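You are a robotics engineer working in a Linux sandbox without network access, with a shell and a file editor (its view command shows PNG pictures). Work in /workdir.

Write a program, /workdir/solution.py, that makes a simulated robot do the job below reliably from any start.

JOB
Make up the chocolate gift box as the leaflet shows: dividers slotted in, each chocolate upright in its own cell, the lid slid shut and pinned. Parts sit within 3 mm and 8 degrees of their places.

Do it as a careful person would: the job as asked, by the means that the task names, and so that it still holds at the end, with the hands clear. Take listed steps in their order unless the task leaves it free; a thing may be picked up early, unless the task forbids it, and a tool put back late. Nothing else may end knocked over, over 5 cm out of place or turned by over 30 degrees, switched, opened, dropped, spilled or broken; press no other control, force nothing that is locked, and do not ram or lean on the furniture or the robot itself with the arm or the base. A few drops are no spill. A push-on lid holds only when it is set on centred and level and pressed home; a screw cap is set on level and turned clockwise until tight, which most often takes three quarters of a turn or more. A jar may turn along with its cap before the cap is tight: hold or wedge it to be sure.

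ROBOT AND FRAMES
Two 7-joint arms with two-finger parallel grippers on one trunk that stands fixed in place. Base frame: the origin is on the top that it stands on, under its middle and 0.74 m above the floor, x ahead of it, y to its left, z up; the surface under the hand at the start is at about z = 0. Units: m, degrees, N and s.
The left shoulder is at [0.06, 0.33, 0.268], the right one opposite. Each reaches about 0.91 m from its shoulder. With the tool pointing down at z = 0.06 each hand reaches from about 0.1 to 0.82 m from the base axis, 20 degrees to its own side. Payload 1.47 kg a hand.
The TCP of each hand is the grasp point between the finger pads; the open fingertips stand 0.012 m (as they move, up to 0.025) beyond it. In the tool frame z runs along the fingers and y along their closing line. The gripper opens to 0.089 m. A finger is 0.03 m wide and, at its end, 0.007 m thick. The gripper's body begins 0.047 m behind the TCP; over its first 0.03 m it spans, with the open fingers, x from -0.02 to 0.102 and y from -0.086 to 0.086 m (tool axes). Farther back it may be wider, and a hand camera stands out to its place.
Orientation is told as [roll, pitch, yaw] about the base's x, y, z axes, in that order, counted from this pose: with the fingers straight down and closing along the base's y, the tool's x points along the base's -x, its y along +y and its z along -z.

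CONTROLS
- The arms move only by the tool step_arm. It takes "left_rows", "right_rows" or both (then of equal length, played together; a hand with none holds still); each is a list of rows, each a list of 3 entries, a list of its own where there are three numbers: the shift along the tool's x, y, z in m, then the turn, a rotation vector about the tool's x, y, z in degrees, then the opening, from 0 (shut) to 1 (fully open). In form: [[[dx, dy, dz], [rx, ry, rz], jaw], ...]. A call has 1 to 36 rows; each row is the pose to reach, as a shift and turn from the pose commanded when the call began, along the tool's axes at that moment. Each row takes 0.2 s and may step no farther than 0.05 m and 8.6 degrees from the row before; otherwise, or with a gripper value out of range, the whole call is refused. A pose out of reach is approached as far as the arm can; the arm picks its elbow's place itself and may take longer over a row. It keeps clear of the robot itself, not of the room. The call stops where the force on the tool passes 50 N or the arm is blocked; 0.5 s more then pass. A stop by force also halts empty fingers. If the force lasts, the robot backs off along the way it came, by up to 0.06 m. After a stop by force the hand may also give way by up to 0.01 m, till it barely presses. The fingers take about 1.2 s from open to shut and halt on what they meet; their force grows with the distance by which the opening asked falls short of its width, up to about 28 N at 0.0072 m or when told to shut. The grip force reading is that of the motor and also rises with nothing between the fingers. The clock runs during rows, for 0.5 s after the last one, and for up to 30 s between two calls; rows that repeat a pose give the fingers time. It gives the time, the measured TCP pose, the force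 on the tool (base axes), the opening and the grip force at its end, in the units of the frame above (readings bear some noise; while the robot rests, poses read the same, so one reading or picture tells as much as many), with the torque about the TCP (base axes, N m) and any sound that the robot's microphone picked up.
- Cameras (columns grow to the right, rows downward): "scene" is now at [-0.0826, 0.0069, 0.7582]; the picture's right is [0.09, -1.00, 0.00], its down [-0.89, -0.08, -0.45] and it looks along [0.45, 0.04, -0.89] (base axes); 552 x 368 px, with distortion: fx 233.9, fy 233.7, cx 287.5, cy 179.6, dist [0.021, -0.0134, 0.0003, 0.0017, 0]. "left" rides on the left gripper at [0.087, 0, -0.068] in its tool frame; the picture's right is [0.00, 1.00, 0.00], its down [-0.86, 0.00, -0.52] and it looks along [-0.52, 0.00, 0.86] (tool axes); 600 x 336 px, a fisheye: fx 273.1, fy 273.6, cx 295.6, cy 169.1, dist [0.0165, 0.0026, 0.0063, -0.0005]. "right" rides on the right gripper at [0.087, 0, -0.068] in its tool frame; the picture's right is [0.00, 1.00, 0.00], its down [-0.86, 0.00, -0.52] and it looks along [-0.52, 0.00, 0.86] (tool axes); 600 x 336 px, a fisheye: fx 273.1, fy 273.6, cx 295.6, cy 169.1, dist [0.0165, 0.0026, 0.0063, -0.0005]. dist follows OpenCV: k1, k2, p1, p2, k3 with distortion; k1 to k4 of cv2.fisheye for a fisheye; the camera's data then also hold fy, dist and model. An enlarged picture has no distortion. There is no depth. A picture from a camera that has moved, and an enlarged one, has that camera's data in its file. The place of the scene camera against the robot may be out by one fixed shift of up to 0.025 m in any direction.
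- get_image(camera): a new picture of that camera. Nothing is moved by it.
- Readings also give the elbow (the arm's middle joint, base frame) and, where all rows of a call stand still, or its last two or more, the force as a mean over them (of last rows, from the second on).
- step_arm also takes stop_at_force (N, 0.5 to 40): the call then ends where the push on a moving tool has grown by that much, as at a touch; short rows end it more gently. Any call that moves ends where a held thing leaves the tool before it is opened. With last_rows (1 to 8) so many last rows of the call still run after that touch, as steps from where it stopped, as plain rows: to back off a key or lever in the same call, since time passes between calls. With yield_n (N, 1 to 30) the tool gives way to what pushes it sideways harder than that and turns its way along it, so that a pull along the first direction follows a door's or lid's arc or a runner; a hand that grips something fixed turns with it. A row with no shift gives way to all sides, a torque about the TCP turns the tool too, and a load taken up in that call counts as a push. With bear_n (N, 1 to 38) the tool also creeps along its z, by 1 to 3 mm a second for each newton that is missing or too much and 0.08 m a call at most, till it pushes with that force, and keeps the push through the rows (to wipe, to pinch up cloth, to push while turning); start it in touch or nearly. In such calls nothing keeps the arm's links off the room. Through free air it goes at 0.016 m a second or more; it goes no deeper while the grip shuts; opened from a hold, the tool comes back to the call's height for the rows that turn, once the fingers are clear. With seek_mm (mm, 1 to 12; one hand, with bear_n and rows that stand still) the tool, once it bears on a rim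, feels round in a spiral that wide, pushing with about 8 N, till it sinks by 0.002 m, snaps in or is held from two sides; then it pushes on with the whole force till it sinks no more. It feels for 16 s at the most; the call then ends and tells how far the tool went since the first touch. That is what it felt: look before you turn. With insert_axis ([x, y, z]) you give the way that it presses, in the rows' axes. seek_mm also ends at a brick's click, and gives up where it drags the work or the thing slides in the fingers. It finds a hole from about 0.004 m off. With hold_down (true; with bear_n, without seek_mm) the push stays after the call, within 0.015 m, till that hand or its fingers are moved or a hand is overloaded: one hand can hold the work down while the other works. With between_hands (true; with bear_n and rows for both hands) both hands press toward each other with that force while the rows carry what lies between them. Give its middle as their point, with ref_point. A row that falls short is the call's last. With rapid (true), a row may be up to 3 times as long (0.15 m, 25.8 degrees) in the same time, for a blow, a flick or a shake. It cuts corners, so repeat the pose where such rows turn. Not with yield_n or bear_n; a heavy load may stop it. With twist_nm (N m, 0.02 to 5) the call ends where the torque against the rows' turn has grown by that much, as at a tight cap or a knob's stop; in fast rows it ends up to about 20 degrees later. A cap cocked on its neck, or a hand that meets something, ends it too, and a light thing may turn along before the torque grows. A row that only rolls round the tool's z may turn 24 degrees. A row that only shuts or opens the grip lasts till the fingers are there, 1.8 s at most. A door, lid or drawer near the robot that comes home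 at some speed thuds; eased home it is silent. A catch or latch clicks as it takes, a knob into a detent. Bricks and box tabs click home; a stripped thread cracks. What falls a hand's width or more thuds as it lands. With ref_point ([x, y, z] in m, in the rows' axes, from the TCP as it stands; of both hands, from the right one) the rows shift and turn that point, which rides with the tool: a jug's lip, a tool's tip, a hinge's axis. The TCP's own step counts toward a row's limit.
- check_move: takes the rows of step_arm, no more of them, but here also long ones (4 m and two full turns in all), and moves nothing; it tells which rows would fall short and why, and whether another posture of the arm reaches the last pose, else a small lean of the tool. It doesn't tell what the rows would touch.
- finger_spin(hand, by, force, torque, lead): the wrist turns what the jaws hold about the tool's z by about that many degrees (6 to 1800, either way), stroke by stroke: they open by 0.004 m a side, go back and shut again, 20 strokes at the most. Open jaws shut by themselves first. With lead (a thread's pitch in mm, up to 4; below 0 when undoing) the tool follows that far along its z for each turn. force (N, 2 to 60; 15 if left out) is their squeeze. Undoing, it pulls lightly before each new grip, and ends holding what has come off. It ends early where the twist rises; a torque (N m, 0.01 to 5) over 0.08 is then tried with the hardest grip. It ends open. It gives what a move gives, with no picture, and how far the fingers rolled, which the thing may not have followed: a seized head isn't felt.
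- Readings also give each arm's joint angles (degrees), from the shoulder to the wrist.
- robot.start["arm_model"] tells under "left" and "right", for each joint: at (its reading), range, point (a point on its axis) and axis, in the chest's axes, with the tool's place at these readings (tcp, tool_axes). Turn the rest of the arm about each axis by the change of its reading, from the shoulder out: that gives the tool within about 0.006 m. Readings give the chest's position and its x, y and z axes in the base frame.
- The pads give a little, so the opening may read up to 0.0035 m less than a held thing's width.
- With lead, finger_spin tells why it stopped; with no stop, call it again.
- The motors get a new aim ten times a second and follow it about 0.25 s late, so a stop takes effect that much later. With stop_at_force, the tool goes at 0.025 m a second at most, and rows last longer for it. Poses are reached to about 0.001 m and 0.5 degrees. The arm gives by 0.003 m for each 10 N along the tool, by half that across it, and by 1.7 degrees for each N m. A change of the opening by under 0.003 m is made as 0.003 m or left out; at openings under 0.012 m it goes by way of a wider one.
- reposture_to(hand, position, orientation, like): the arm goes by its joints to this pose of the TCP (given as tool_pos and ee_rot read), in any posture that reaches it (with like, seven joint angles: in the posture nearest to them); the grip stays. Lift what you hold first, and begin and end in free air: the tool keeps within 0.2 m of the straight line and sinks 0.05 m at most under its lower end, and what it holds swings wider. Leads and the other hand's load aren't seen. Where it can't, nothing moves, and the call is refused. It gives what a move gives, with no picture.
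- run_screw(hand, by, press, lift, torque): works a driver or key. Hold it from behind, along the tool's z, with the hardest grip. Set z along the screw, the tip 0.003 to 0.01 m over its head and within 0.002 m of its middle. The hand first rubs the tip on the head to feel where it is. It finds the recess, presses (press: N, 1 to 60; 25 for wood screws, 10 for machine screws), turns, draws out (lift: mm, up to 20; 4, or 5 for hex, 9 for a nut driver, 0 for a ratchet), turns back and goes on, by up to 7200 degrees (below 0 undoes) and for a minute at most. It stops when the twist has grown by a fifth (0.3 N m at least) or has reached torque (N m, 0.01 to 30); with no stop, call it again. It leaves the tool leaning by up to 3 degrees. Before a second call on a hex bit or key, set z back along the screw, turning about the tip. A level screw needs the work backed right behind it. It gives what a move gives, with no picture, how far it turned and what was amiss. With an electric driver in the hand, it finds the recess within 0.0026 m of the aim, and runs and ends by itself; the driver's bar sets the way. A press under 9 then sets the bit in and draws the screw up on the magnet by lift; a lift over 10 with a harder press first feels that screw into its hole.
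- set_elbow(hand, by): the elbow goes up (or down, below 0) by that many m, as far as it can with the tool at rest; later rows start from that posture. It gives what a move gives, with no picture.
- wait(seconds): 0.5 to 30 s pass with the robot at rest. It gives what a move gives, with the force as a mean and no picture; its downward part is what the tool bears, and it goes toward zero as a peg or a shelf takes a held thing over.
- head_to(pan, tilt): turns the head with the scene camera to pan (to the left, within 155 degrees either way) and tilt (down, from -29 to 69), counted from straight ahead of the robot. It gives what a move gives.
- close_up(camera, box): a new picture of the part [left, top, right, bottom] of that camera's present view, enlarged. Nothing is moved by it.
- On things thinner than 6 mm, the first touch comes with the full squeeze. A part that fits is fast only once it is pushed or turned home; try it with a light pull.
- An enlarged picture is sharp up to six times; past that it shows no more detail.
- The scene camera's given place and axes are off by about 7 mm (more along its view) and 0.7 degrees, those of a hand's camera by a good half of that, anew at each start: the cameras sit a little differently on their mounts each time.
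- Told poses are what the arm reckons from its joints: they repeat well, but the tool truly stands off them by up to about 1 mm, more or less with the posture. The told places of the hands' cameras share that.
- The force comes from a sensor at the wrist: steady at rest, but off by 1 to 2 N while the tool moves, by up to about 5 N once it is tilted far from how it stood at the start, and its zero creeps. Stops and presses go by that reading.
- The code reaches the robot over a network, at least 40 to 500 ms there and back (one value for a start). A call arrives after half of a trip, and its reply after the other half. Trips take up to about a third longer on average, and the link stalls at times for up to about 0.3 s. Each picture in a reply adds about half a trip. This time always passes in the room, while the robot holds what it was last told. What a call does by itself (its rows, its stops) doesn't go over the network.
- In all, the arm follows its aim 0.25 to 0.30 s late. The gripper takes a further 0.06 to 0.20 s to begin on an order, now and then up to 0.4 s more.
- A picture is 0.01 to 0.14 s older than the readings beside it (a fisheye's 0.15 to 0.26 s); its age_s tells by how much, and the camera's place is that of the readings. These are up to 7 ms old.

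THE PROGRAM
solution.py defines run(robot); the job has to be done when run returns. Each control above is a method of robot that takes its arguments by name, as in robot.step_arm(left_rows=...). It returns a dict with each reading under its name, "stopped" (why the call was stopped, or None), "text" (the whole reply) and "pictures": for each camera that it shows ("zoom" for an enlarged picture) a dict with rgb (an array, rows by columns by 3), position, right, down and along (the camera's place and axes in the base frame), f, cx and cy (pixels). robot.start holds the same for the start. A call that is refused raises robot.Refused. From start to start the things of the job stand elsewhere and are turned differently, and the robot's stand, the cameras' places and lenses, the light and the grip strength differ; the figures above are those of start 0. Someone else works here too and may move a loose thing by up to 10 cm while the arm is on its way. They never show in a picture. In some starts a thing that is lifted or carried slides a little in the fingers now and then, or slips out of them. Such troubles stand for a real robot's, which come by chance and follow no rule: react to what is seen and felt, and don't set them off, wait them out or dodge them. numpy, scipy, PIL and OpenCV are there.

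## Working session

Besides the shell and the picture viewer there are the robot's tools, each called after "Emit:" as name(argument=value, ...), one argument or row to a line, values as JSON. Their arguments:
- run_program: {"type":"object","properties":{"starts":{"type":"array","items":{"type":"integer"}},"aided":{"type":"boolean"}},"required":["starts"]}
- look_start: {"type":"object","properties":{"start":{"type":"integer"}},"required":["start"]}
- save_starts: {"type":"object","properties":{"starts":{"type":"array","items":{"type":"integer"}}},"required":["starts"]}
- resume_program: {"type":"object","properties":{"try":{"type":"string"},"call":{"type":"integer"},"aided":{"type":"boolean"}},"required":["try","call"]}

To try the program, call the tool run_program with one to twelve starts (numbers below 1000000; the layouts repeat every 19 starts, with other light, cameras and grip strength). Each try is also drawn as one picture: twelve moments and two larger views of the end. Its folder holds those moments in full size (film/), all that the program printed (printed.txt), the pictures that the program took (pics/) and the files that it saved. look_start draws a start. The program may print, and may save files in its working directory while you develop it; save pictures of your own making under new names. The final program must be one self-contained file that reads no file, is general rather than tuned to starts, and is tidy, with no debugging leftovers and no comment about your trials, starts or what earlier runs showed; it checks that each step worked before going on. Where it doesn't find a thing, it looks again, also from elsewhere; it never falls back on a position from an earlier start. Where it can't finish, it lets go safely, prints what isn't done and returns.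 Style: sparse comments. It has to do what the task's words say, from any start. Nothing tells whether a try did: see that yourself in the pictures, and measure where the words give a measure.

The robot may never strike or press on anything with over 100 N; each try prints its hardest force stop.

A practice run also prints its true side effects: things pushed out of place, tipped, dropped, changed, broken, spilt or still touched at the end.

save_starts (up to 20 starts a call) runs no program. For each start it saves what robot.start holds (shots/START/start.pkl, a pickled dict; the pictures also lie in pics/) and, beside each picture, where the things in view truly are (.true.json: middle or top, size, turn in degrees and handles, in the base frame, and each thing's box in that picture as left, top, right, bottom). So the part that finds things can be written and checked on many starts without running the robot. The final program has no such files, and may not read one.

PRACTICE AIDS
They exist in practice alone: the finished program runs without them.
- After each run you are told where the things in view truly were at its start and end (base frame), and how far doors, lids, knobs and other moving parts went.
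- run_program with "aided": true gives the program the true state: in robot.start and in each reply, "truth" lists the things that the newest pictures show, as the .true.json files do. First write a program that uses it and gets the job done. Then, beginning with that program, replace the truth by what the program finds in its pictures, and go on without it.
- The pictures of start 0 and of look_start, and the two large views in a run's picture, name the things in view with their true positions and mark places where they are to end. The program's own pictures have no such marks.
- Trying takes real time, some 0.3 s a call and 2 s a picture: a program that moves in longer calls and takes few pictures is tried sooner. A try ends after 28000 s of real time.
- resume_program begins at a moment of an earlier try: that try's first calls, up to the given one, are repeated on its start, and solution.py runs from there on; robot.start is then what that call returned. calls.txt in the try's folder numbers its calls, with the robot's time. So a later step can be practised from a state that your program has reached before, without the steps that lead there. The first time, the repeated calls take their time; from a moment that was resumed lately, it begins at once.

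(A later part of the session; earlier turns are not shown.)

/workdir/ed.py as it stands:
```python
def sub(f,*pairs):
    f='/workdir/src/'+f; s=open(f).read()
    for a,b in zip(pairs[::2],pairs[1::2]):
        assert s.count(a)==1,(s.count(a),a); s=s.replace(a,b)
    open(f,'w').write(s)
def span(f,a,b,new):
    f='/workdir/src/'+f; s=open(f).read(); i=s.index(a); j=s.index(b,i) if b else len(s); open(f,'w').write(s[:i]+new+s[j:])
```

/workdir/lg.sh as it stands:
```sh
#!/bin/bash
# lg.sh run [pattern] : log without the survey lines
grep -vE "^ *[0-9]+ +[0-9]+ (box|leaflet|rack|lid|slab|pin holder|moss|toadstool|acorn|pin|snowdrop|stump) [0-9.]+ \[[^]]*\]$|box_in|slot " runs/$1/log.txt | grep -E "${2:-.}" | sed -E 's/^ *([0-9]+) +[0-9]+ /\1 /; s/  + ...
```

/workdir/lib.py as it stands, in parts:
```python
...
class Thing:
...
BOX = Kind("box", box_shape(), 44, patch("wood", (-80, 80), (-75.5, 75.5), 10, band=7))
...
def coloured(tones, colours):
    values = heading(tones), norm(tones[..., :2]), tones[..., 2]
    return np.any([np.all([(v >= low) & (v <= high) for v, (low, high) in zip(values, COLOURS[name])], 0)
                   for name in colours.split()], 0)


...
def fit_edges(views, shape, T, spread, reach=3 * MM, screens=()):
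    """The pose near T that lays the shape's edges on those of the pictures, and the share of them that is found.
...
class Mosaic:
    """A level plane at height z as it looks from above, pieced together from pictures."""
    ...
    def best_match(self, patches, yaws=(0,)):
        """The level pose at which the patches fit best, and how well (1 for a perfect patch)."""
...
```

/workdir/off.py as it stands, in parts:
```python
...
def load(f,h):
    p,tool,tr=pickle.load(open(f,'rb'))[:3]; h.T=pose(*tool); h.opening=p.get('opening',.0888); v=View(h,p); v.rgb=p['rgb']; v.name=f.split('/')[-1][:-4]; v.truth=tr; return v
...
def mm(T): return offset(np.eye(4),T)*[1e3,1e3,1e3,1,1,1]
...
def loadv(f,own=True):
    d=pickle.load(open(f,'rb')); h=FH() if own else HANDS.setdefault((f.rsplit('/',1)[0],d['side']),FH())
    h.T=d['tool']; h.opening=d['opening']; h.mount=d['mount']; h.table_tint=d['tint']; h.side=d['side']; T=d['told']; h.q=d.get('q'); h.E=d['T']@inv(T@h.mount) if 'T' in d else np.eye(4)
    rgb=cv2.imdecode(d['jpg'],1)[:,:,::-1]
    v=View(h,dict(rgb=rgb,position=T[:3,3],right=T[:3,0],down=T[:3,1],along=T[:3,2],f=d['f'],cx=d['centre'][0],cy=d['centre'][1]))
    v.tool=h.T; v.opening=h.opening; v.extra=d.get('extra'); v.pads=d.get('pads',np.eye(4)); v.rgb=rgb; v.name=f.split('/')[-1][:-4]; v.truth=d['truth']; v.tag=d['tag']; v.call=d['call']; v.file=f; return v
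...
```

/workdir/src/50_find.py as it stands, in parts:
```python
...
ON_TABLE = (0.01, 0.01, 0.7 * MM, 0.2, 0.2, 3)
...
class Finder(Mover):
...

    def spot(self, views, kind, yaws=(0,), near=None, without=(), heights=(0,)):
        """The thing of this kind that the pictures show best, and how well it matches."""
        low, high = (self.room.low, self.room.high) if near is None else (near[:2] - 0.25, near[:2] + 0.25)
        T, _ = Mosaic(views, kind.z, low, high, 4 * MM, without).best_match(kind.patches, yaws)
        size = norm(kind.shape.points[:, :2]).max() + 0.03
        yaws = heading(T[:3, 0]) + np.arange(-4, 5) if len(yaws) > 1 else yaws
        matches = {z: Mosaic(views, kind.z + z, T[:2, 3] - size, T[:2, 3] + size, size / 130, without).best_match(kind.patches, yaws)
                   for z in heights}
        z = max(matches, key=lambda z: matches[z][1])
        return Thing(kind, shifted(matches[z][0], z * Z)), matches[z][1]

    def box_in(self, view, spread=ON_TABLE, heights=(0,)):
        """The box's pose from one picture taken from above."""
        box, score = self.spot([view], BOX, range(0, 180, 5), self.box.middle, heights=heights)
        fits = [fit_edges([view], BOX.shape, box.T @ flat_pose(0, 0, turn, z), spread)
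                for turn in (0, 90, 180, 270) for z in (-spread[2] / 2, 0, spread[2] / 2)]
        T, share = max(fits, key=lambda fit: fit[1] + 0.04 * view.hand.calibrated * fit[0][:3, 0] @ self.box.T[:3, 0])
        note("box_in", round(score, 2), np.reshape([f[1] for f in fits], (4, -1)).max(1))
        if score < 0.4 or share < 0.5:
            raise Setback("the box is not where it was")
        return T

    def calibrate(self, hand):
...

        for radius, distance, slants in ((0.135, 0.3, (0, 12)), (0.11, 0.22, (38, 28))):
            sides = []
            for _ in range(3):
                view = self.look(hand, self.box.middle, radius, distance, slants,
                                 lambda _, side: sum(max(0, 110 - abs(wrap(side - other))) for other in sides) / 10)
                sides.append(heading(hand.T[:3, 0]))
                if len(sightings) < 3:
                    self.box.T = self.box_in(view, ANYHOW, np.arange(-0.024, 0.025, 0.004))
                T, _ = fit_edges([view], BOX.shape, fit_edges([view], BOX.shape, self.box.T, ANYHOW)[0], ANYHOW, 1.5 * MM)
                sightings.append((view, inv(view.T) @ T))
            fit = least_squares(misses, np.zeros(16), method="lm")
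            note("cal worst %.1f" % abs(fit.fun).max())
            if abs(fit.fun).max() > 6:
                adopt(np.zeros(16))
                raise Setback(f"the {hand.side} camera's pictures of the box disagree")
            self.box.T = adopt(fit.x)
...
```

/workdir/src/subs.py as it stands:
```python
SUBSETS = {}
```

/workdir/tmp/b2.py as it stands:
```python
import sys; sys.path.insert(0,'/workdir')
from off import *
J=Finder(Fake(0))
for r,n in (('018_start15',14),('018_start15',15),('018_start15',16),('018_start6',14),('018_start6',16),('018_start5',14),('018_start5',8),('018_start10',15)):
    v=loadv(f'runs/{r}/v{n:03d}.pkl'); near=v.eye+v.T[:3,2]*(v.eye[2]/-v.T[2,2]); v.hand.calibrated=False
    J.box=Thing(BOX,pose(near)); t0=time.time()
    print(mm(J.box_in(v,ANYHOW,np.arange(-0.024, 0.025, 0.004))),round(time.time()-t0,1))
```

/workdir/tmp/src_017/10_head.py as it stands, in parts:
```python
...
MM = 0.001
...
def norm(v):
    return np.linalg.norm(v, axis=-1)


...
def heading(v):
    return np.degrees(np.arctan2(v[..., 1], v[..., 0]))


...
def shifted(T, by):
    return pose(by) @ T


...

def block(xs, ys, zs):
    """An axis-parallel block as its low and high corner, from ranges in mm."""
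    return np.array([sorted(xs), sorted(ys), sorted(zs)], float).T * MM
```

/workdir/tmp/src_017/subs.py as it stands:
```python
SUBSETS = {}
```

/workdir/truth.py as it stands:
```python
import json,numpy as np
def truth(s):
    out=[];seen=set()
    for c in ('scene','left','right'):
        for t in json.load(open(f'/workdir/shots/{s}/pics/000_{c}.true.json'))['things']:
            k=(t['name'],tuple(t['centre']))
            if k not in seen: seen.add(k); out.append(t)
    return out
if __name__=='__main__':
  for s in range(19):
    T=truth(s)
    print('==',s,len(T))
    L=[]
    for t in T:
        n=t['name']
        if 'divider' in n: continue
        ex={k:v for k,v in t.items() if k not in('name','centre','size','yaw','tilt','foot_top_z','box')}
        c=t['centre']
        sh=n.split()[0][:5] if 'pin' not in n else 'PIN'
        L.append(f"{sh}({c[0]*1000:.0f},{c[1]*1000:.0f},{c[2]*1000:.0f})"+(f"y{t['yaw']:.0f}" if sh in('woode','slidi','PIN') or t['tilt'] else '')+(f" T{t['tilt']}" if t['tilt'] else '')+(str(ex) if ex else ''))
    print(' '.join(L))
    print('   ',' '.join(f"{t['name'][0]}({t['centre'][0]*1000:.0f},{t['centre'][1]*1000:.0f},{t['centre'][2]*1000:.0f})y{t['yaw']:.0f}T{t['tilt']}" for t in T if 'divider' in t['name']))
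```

```bash
cd /workdir && ./lg.sh 018_start0 'STEP|pinch|drawn|CHECK| left |stop' 120 | sed -n '14,200p' | sed -E 's/CHECK [a-z]+ \[ ?([-0-9.]+ [-0-9.]+).*/   => \1/'
```

```text
280 STEP short divider [-23.5 0. ]
314 stop step_arm 149 stopped in row 20 (right hand): touch
314 down 0 left 32.3
324 stop step_arm 152 stopped in row 25 (right hand): touch
324 down 1 left 0.3
338 CHECK short divider [-0.13 0.24 0.19 0.14 -0.01 0.01]
338 STEP short divider [23.5 0. ]
373 stop step_arm 179 stopped in row 20 (right hand): touch
373 down 0 left 32.0
384 stop step_arm 182 stopped in row 26 (right hand): touch
384 down 1 left -0.1
398 CHECK short divider [-0.16 0.47 -0.25 -0.09 0.03 0.07]
398 STEP toadstool [-47. 44.]
418 approach toadstool left 210.0 0.0 10.0 0.0 cost 6.7
434 left 0.0 [-1.33 -3.96 10.71]
447    => -0.01 -5.3
460 pinch toadstool -10.0 [3.74 3.75 0. ] 0.023 0.0192 0.1 [ 0.4 -0.2 0.2]
462 drawn 0.0192 0.2 [0.4 0.1 0.6]
476    => 1.75 -1.84
488 pinch toadstool 10.0 [-2.53 -0.06 0. ] 0.023 0.0192 0.3 [0.7 0. 0.1]
490 drawn 0.0192 0.1 [ 1.1 -0.1 0.2]
503    => 1.76 -1.17
503 STEP snowdrop [47. 44.]
521 approach snowdrop left 120.0 0.0 -10.0 0.0 cost 6.7
539 left 0.0 [-0.98 0.53 12.01]
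553    => -0.3 1.1
553 STEP stump [ 0. 44.]
570 approach stump left 110.0 0.0 0.0 0.0 cost 0.0
586 left 0.0 [ 2.77 -1.94 7.7 ]
598    => 2.29 -1.54
612 pinch stump 0.0 [-1.54 2.29 0. ] 0.0262 0.0248 7.9 [0.9 0.1 0.5]
614 drawn 0.0248 7.4 [ 1. -0.1 0.2]
626    => -0.27 -0.39
626 STEP snowdrop [-47. 0.]
664 left 0.0 [ 4.66 -1.94 12.05]
679    => 4.49 -1.87
692 pinch snowdrop -2.0 [2.95 3.86 0. ] 0.0168 0.0127 1.0 [0. 0.7 2.6]
694 drawn 0.0127 1.0 [-0.9 -1.8 3.9]
708    => 1.97 -0.41
720 pinch snowdrop 2.0 [-1.5 -1.34 0. ] 0.0168 0.0132 1.4 [0. 0.6 2.2]
721 drawn 0.0127 0.6 [-0.8 -0.8 3.2]
736    => 0.41 0.17
736 STEP moss [47. 0.]
759 approach moss left 310.0 0.0 0.0 0.0 cost 0.0
776 left 0.0 [-1.1 -2.78 10.85]
790    => -1.59 -2.62
805 pinch moss 0.0 [-0.86 2.95 0. ] 0.024 0.0205 0.1 [0.8 0. 1.3]
806 drawn 0.0205 0.8 [-0.8 0. 3.8]
821    => -0.55 -0.67
821 STEP acorn [0. 0.]
839 approach acorn left 220.0 0.0 0.0 0.0 cost 0.0
856 left 0.0 [ 1.68 -4.01 14.33]
870    => 2.14 -4.5
884 stop step_arm 458 stopped in row 3 (left hand): the held thing left the tool
884 pinch acorn 0.0 [-2.14 -4.5 0. ] 0.0223 0.0184 1.9 [0.7 0.8 2. ]
886 drawn 0.0184 0.5 [-0.7 -0.4 3.1]
900    => 1.77 -0.22
914 pinch acorn 0.0 [ 0.22 -1.77 0. ] 0.0223 0.0189 0.8 [ 1. -0.2 1.5]
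915 drawn 0.0184 0.2 [ 0.5 -1.2 1.9]
929    => 0.37 -0.23
929 STEP moss [-47. -44.]
952 approach moss left 90.0 0.0 -10.0 0.0 cost 6.7
968 left 0.0 [ 3.31 0.56 11. ]
981    => 4.3 0.8
996 pinch moss -10.0 [3.6 2.48 0. ] 0.024 0.0189 1.8 [ 0.5 -0.1 3.9]
998 stop step_arm 519 stopped in row 5 (left hand): the held thing left the tool
998 drawn 0.0213 0.0 [ 0.6 -1.3 1.9]
1011    => 0.28 1.41
1011 STEP stump [ 47. -44.]
1030 approach stump left 210.0 0.0 10.0 0.0 cost 6.4
1046 left 0.0 [ 0.98 -0.29 7.53]
1059    => 0.92 1.03
1059 STEP toadstool [ 0. -44.]
1082 approach toadstool left 70.0 0.0 0.0 0.0 cost 0.0
1098 left 0.0 [-0.69 3.66 11.84]
1112    => -0.79 3.38
1126 pinch toadstool -2.0 [ 3.07 -1.64 0. ] 0.023 0.0192 0.4 [ 1.7 -1.1 1.3]
1128 drawn 0.0189 0.3 [1.7 0. 1.7]
1141    => 0. 1.43
```

```bash
cd /workdir && cat > tmp/b3.py <<'EOF'
import sys; sys.path.insert(0,'/workdir')
from off import *
ims=[]
for r,n in (('018_start15',14),('018_start6',16),('018_start15',8)):
    v=loadv(f'runs/{r}/v{n:03d}.pkl'); near=v.eye+v.T[:3,2]*(v.eye[2]/-v.T[2,2])
    for z in (-.024,-.016,-.008,0,.008):
        M=Mosaic([v],.044+z,near-.14,near+.14,.00108); T,s=M.best_match(BOX.patches,range(80,102)); print(r,z,round(s,2),mm(T)[[0,1,5]])
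    ims.append(np.uint8(coloured(v.tones,'wood'))*255)
cv2.imwrite('tmp/m.png',cv2.resize(np.hstack(ims),None,fx=.6,fy=.6))
EOF
python3 tmp/b3.py
```

```text
018_start15 -0.024 0.8 [343.56 -34.94  98.  ]
018_start15 -0.016 0.92 [344.64 -34.94  97.  ]
018_start15 -0.008 0.68 [344.64 -36.02  98.  ]
018_start15 0 0.46 [348.96 -39.26  97.  ]
018_start15 0.008 0.45 [339.24 -42.5   97.  ]
018_start6 -0.024 0.63 [363.81 -27.86  87.  ]
018_start6 -0.016 0.84 [365.97 -30.02  87.  ]
018_start6 -0.008 0.87 [367.05 -30.02  87.  ]
018_start6 0 0.58 [365.97 -31.1   86.  ]
018_start6 0.008 0.45 [362.73 -23.54  87.  ]
018_start15 -0.024 0.49 [333.37 -23.45  97.  ]
018_start15 -0.016 0.56 [344.17 -28.85  95.  ]
018_start15 -0.008 0.78 [339.85 -27.77  97.  ]
018_start15 0 0.93 [340.93 -28.85  97.  ]
018_start15 0.008 0.69 [340.93 -29.93  97.  ]
```

```bash
cd /workdir && cat > tmp/e.py <<'EOF'
import sys; sys.path.insert(0,'/workdir')
from ed import *
span('50_find.py','    def spot','        fits = [fit_edges([view], BOX','''    def spot(self, views, kind, yaws=(0,), near=None, without=(), z=0.0):
        """The thing of this kind, standing at height z, that the pictures show best, and how well it matches."""
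        low, high = (self.room.low, self.room.high) if near is None else (near[:2] - 0.25, near[:2] + 0.25)
        T, _ = Mosaic(views, z + kind.z, low, high, 4 * MM, without).best_match(kind.patches, yaws)
        size = norm(kind.shape.points[:, :2]).max() + 0.03
        mosaic = Mosaic(views, z + kind.z, T[:2, 3] - size, T[:2, 3] + size, size / 130, without)
        T, score = mosaic.best_match(kind.patches, heading(T[:3, 0]) + np.arange(-3, 4) if len(yaws) > 1 else yaws)
        return Thing(kind, shifted(T, z * Z)), score

    def box_in(self, view, spread=ON_TABLE, heights=(0,)):
        """The box's pose from one picture taken from above."""
        box, score = best_of(self.spot([view], BOX, range(0, 180, 5), self.box.middle, z=z) for z in heights)
''')
sub('50_find.py','np.arange(-0.024, 0.025, 0.004)','np.arange(-0.024, 0.025, 0.006)')
sub('10_head.py','''def block(xs''','''def best_of(pairs):
    return max(pairs, key=lambda pair: pair[1])


def block(xs''')
EOF
python3 tmp/e.py; python3 subs.py; python3 tmp/b2.py
```

```text
1822 solution.py
box_in 0.92 [0.67 0.39 0.82 0.37]
[344.97 -36.28 -14.97  -0.17  -0.68 -82.71] 5.0
box_in 0.92 [0.69 0.44 0.86 0.43]
[341.15 -30.86 -14.61  -0.3    0.36 -82.73] 4.9
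box_in 0.91 [0.72 0.38 0.86 0.42]
[347.15 -29.82 -14.99   0.59   0.1  -82.72] 5.0
box_in 0.92 [0.67 0.4  0.79 0.37]
[360.27 -23.05  -8.79  -0.14   0.38 -93.5 ] 5.0
box_in 0.91 [0.65 0.37 0.79 0.39]
[366.52 -31.62  -9.07  -0.4   -0.43 -93.49] 4.8
box_in 0.93 [0.67 0.41 0.84 0.41]
[281.31 -70.66   6.52   0.27   0.38 -85.01] 5.1
box_in 0.91 [0.68 0.39 0.85 0.4 ]
[283.22 -73.54  -0.49   0.25   0.02 -84.59] 5.0
box_in 0.92 [0.67 0.31 0.83 0.37]
[350.37 -26.57   2.19  -0.13  -0.22 -90.26] 4.7
```

```bash
cd /workdir && ./lg.sh 018_start10 . 130 | awk '$1>=1170 && $1<=1345' | grep -v "^[0-9]* refit box"| head -50; ./lg.sh 018_start10 . 130 | awk '$1>=1190 && $1<=1230' | grep "refit box"; ./lg.sh 018_start17 . 130 | awk '$1>=930 && $1<=1010'
```

```text
1170 refit lid [-0.35 1.03 -0.1 0.02 -0.02 -0.25] 0.95
1183 approach lid left 90.0 -10.0 0.0 -2.0 cost 9.3
1183 refit lid [ 0.07 0.3 -0.01 -0.13 0. -0. ] 1.0
1189 grasp lid 0.0111 0.0115 27.8 [0.7 0.1 0.2]
1194 refit lid [ 0.39 0.34 -0.78 0.06 -0.06 -0.02] 0.98
1194 true-est lid [-0.6 -0.45 -0.09] tilt 0 0 dyaw 0.5
1200 stop step_arm 650 stopped in row 4 (left hand): touch
1202 lid 140 [ 1.4 -0.3 -1.5] [140.1 -0.15 2.94 -0.19 -1.73 0.28]
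1204 lid 125 [ 0.9 0.2 -1.5] [125.16 -0.04 1.46 -0.44 -1. 0.32]
1208 lid 100 [ 1.1 -0.1 -1.7] [99.69 -0.05 0.84 0.16 0.46 0.43]
1211 lid 75 [ 1.4 -0.2 -2.1] [75.09 -0.15 0.97 -0.22 0.51 0.36]
1214 lid 50 [ 0.8 -0.8 -2.5] [52.99 0.82 1.57 -0.07 0.13 0.97]
1218 lid 25 [ 1. 0.3 -2.2] [31.77 -0.02 1.34 -0.11 0.12 0.55]
1226 SETBACK the lid sticks in its grooves
1226 STEP lid [0. 0.]
1230 stop reposture_to 665 stopped (left hand): the held thing left the tool
1230 SETBACK the lid slipped out of the fingers
1230 STEP lid [0. 0.]
1287 refit lid's bar [-0.54 -0.05 0.28 -0.03 0.14 0.05] 0.34
1295 refit lid [ 0.27 0.94 -0.04 0.04 -0.05 -0.35] 0.96
1303 approach lid right 270.0 0.0 0.0 0.0 cost 1.5
1303 refit lid [-0.1 0.25 -0.03 0.28 -0.01 -0.09] 0.99
1309 grasp lid 0.0111 0.0115 28.0 [-0.6 0.8 -0.3]
1313 refit lid [-0.08 0.08 -0.14 -0.18 -0.04 -0.13] 0.95
1313 true-est lid [ 0.43 -0.51 0.22] tilt 0 0 dyaw 0.4
1321 lid 140 [-0.3 0.3 -1.1] [140.32 -0.01 2.56 -0.13 -1.68 0.01]
1324 lid 125 [-0.9 0.7 -0.9] [125.22 0.31 1.31 0.07 -1.2 -0.01]
1327 lid 100 [-0.3 0.6 -1.1] [99.57 -0.13 0.35 -0.06 -0.24 -0.04]
1330 lid 75 [-0.4 0.8 -0.9] [74.28 0.07 -0.51 -0.05 -0.22 -0.11]
1334 lid 50 [-0.1 0.1 -1.5] [50.49 0.29 0.75 0.03 0.07 -0.1 ]
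1337 lid 25 [-0.5 0.7 -1.6] [23.97 0.34 0.28 0.03 0.09 -0.06]
1340 lid -2 [-0.1 -0.8 -1.6] [-0.57 0.58 0.3 -0.08 0.05 -0.07]
1194 refit box [-0.3 0.01 -0.41 -0.29 0.17 0.06] 0.65
1202 refit box [-0.43 0.34 0.02 0.12 -0.01 -0.11] 0.78
1204 refit box [-0.74 -0.4 1.05 0.24 0.36 -0.15] 0.82
1208 refit box [ 0.51 -0.53 -0.87 -0.29 -0.39 -0.12] 0.79
1211 refit box [-0.54 -0.15 0.21 0.08 -0.05 -0.14] 0.82
1214 refit box [-2.99 -1.03 -0.15 -0.05 0.08 -0.56] 0.8
1218 refit box [-6.61 -0.48 0.25 0.04 0.01 -0.28] 0.78
932 refit box [-0.09 0.08 -0.3 0.12 -0.01 -0.03] 0.91
932 refit toadstool [ 0.73 0.61 -0.26 -0.15 -0.09 -0. ] 0.88
932 CHECK toadstool [ 0.73 0.61 -0.26 -0.15 -0.09 -0. ]
932 true-est toadstool [ 0.1 -0.72 0.71] tilt 0 0 
932 STEP lid [0. 0.]
947 refit lid [-0.17 0.77 -0.37 -0.11 -0.08 -0.2 ] 0.81
947 SETBACK neither hand can get at the lid
947 STEP lid [0. 0.]
1003 refit box [-0.44 0.36 0.3 0.08 0.07 0.1 ] 0.91
1003 refit lid's bar [ 0.09 0.23 -1.42 -0.01 0.67 0.05] 0.39
```

```bash
cd /workdir && grep -H "refit lid's bar" runs/018*/log.txt | sed -E 's/runs.018_start//; s/.log.txt: */ /; s/  +/ /g' | cut -c1-100; grep -h -B1 "CHECK pin" runs/018*/log.txt | grep refit | cut -c10-100; ./lg.sh 018_start11 'pin|set down|REFUSED' 130 | awk '$1>=1100 && $1<=1310' | head -30;  ./lg.sh 018_start14 'pin|set down|REFUSED' 130 | awk '$1>=1100 && $1<=1310' | head -16
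```

```text
10 1287 1433 refit lid's bar [-0.54 -0.05 0.28 -0.03 0.14 0.05] 0.34
10 1353 1511 refit lid's bar [ 0.14 0.53 -0.88 0.01 -0.26 0.01] 1.0
11 1037 1169 refit lid's bar [-1.03 0.07 1.72 0.06 -0.69 -0.04] 0.38
11 1096 1220 refit lid's bar [-1.08 0.23 0.31 -0. 0.39 0.09] 0.58
14 1140 1408 refit lid's bar [-0.59 0.6 -0.17 0.09 0.25 0.06] 0.93
17 1003 1076 refit lid's bar [ 0.09 0.23 -1.42 -0.01 0.67 0.05] 0.39
17 1066 1134 refit lid's bar [-1.18 -0.08 -0.43 0.05 -0.11 0.04] 0.5
17 1132 1189 refit lid's bar [ 0.09 0.4 -1.49 0.03 0.66 0.06] 0.4
17 1196 1244 refit lid's bar [-0.44 0.06 0.79 -0.01 -0.05 0.07] 0.44
17 1262 1302 refit lid's bar [ 0.01 0.39 1.88 -0.01 -0.45 0.12] 0.37
5 1339 1405 refit lid's bar [-0.79 0.31 0.11 0.15 0.04 0.05] 0.94
7 213 386 refit lid's bar [-0.34 -0.27 -0.28 0.04 0.16 -0.01] 0.99
8 206 417 refit lid's bar [-0.09 0.13 -0.89 0. -0.29 0.07] 0.99
9 208 420 refit lid's bar [-0.2 -0.11 -0.71 0.04 -0.27 -0.09] 0.99
 refit pin [ 0.23  0.36  0.53  0.34 -0.44 -0.  ] 0.82
 refit pin [-0.35 -0.44 -0.56  0.89 -0.32  0.  ] 0.87
 refit pin [ 0.33 -0.2   0.82  0.41 -0.91 -0.  ] 0.78
 refit pin [-0.1  -0.16 -0.64  0.69 -0.21 -0.  ] 0.79
 refit pin [-0.46 -0.48  0.03  0.96 -0.88  0.  ] 0.81
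1113 inspect pin [314.84 372.64 10.27] tilt 78 share 0.94 lead 0.83
1118 approach pin left 130.0 0.0 0.0 5.0 cost 0.3
1118 refit pin [ 0.68 0.01 0.25 0.3 -0.16 0. ] 0.94
1118 true-est pin [ 0.4 -0.36 -0.84] tilt 78 78 
1124 grasp pin 0.0187 0.0187 16.4 [-0.2 -0.5 0.1]
1132 set down [385.64 208.53 10.13] tilt 79 drop 0.2
1142 inspect pin [386.08 209.49 10.14] tilt 78 share 0.96 lead 0.88
1147 REFUSED reposture_to it found no way there; nothing moved left [0.38 0.21 0.08] [ 47.03 19. -41.43 179.17 -26.73 -65.52 6.87]
1154 REFUSED reposture_to it found no way there; nothing moved right [0.38 0.21 0.08] [ 75.9 52.94 0.32 72.95 -52.13 79.27 127.17]
1162 approach pin left 160.0 0.0 0.0 5.0 cost 0.3
1162 refit pin [ 0.74 0.15 0.45 0.16 -0.17 0. ] 0.94
1162 true-est pin [-0.56 -0.51 -0.6 ] tilt 78 78 
1168 grasp pin 0.0187 0.0187 16.5 [-0.3 -0.3 0.5]
1175 set down [385.43 208.54 10.34] tilt 78 drop 0.3
1186 inspect pin [385.68 209.25 10.21] tilt 78 share 0.97 lead 0.81
1194 REFUSED reposture_to it found no way there; nothing moved right [0.38 0.21 0.14] [ 76.09 46.59 0.64 74.51 -52.14 81.97 123.08
1196 REFUSED reposture_to it found no way there; nothing moved right [0.38 0.21 0.08] [ 75.94 52.14 0.34 74.48 -52.9 78.28 127.26]
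1206 approach pin left 160.0 0.0 0.0 5.0 cost 0.1
1206 refit pin [ 0.67 0.08 0.3 0.22 -0.15 -0. ] 0.94
1206 true-est pin [-0.46 -0.53 -0.72] tilt 78 78 
1211 grasp pin 0.0186 0.0185 16.0 [-0.2 -0.3 0.4]
1219 set down [385.24 207.45 10.31] tilt 78 drop 0.3
1230 inspect pin [385.73 208.57 9.98] tilt 78 share 0.98 lead 0.86
1237 REFUSED reposture_to it found no way there; nothing moved right [0.38 0.21 0.14] [ 75.96 45.48 0.72 76.49 -52.88 80.56 123.08
1238 REFUSED reposture_to it found no way there; nothing moved right [0.38 0.21 0.08] [ 75.85 51.1 0.37 76.41 -53.75 76.9 127.33]
1248 approach pin left 160.0 0.0 0.0 5.0 cost 0.1
1248 refit pin [ 0.61 -0.01 0.4 0.21 -0.16 0. ] 0.93
1248 true-est pin [ 0.41 -0.3 -0.49] tilt 78 78 
1255 grasp pin 0.0185 0.0185 16.2 [-0.4 -0.6 0.7]
1261 set down [385.07 207.27 10.48] tilt 78 drop 0.5
1140 STEP pin [74.3 0. ]
1155 inspect pin [189.3 374.26 10.18] tilt 78 share 0.94 lead 0.94
1163 approach pin left 0.0 -35.0 -10.0 5.0 cost 1.5
1163 refit pin [ 1.03 -0.01 -0.36 0.1 -0.01 -0. ] 0.99
1163 true-est pin [ 0.81 -0.39 -0.57] tilt 78 78 
1167 grasp pin 0.0179 0.0119 0.1 [-0.2 -0.2 0.1]
1169 SETBACK the fingers missed the pin
1169 STEP pin [74.3 0. ]
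1213 REFUSED reposture_to it found no way there; nothing moved left [-0.02 -0.1 0.25] [ 61.72 11.29 30. 103.2 16.76 88.99 -136.27]
1220 REFUSED reposture_to it found no way there; nothing moved left [-0.01 -0.11 0.2 ] [ 85.46 4.87 0. 119.21 31.2 70.36 -124.04]
1244 refit pin [-0.79 -0.02 1.98 0.07 0.27 -0. ] 0.22
1257 inspect pin [189.68 374.48 10.39] tilt 78 share 0.95 lead 0.93
1265 approach pin left 0.0 -35.0 -10.0 5.0 cost 1.5
1265 refit pin [ 1.13 -0.63 -0.4 -0.01 -0.04 -0. ] 0.99
1265 true-est pin [ 1.01 -0.47 -0.83] tilt 78 78 
1269 grasp pin 0.0179 0.0119 0.1 [ 0. -0.3 0.2]
```

```bash
cd /workdir && awk '$2>=1160 && $2<=1170' runs/018_start14/calls.txt | cut -c1-220; python3 - <<'EOF'
import sys; sys.path.insert(0,'/workdir')
from off import *
for f in sorted(glob.glob('runs/018_start14/v1[3-6]*.pkl')):
    d=pickle.load(open(f,'rb'))
    if 'take_round' in d['tag'] and 'set_pin' in d['tag']: print(f,d['q'],d['tool'][:3,2:].T,d['call']); break
EOF
```

```text
636 1161.5 s reposture_to
637 1162.6 s wait
638 1162.8 s close_up
639 1164.0 s step_arm
640 1165.1 s step_arm
641 1167.0 s step_arm
642 1168.7 s step_arm
runs/018_start14/v141.pkl [ 28.3 -29.5   2.2 175.1 -27.7  70.7 155.6] [[-0.21  0.65 -0.73]
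 [ 0.19  0.37  0.08]] 638
```

```bash
cd /workdir && ls && ls src && wc -l src/* && cat subs.py ed.py sb.sh lg.sh
```

```text
__pycache__
build.sh
choc.py
dev.py
ed.py
lg.sh
lib.py
m1.py
m2.py
m3.py
m4.py
m5.py
m6.py
m7.py
m8.py
m9.py
mont.py
off.py
pics
runs
sb.sh
sheet.py
shots
solution.py
src
st.py
start0
subs.py
tmp
truth.py
vt.py
vw.py
10_head.py
15_shapes.py
17_things.py
20_arm.py
30_vision.py
35_round.py
40_plan.py
50_find.py
60_handle.py
70_job.py
base0.py
dbg0.py
e1.py
e2.py
e3.py
e4.py
e5.py
e6.py
e7.py
e8.py
e9.py
subs.py
   124 src/10_head.py
   142 src/15_shapes.py
    93 src/17_things.py
   181 src/20_arm.py
   183 src/30_vision.py
    93 src/35_round.py
   199 src/40_plan.py
   198 src/50_find.py
   168 src/60_handle.py
   365 src/70_job.py
    30 src/base0.py
    40 src/dbg0.py
    27 src/e1.py
    39 src/e2.py
    32 src/e3.py
    17 src/e4.py
    27 src/e5.py
     8 src/e6.py
    13 src/e7.py
    20 src/e8.py
    11 src/e9.py
     1 src/subs.py
  2011 total
# subs.py start:steps ... -> src/subs.py (which steps to run on which start) and build
import sys,pickle,os
d={round(pickle.load(open(f"shots/{a.split(':')[0]}/start.pkl",'rb'))['left_tool_pos'][0],4):eval('['+a.split(':')[1]+']') for a in sys.argv[1:]}
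open('src/subs.py','w').write(f'SUBSETS = {d}\n'); os.system('./build.sh src/dbg0.py src/subs.py src/e9.py')
def sub(f,*pairs):
    f='/workdir/src/'+f; s=open(f).read()
    for a,b in zip(pairs[::2],pairs[1::2]):
        assert s.count(a)==1,(s.count(a),a); s=s.replace(a,b)
    open(f,'w').write(s)
def span(f,a,b,new):
    f='/workdir/src/'+f; s=open(f).read(); i=s.index(a); j=s.index(b,i) if b else len(s); open(f,'w').write(s[:i]+new+s[j:])
#!/bin/bash
# sb.sh 018 : setbacks of all starts of a run
for r in runs/$1_*; do echo "== ${r#runs/}"; ./lg.sh ${r#runs/} 'SETBACK|GAVE|CRASH|Error| end |TWICE' 110 | sed 's/SETBACK //' | uniq -c -f1 | sed -E 's/^ +1 //; s/^ +([0-9]+) /\1x /'; done
#!/bin/bash
# lg.sh run [pattern] : log without the survey lines
grep -vE "^ *[0-9]+ +[0-9]+ (box|leaflet|rack|lid|slab|pin holder|moss|toadstool|acorn|pin|snowdrop|stump) [0-9.]+ \[[^]]*\]$|box_in|slot " runs/$1/log.txt | grep -E "${2:-.}" | sed -E 's/^ *([0-9]+) +[0-9]+ /\1 /; s/  +/ /g' | cut -c1-${3:-170}
```

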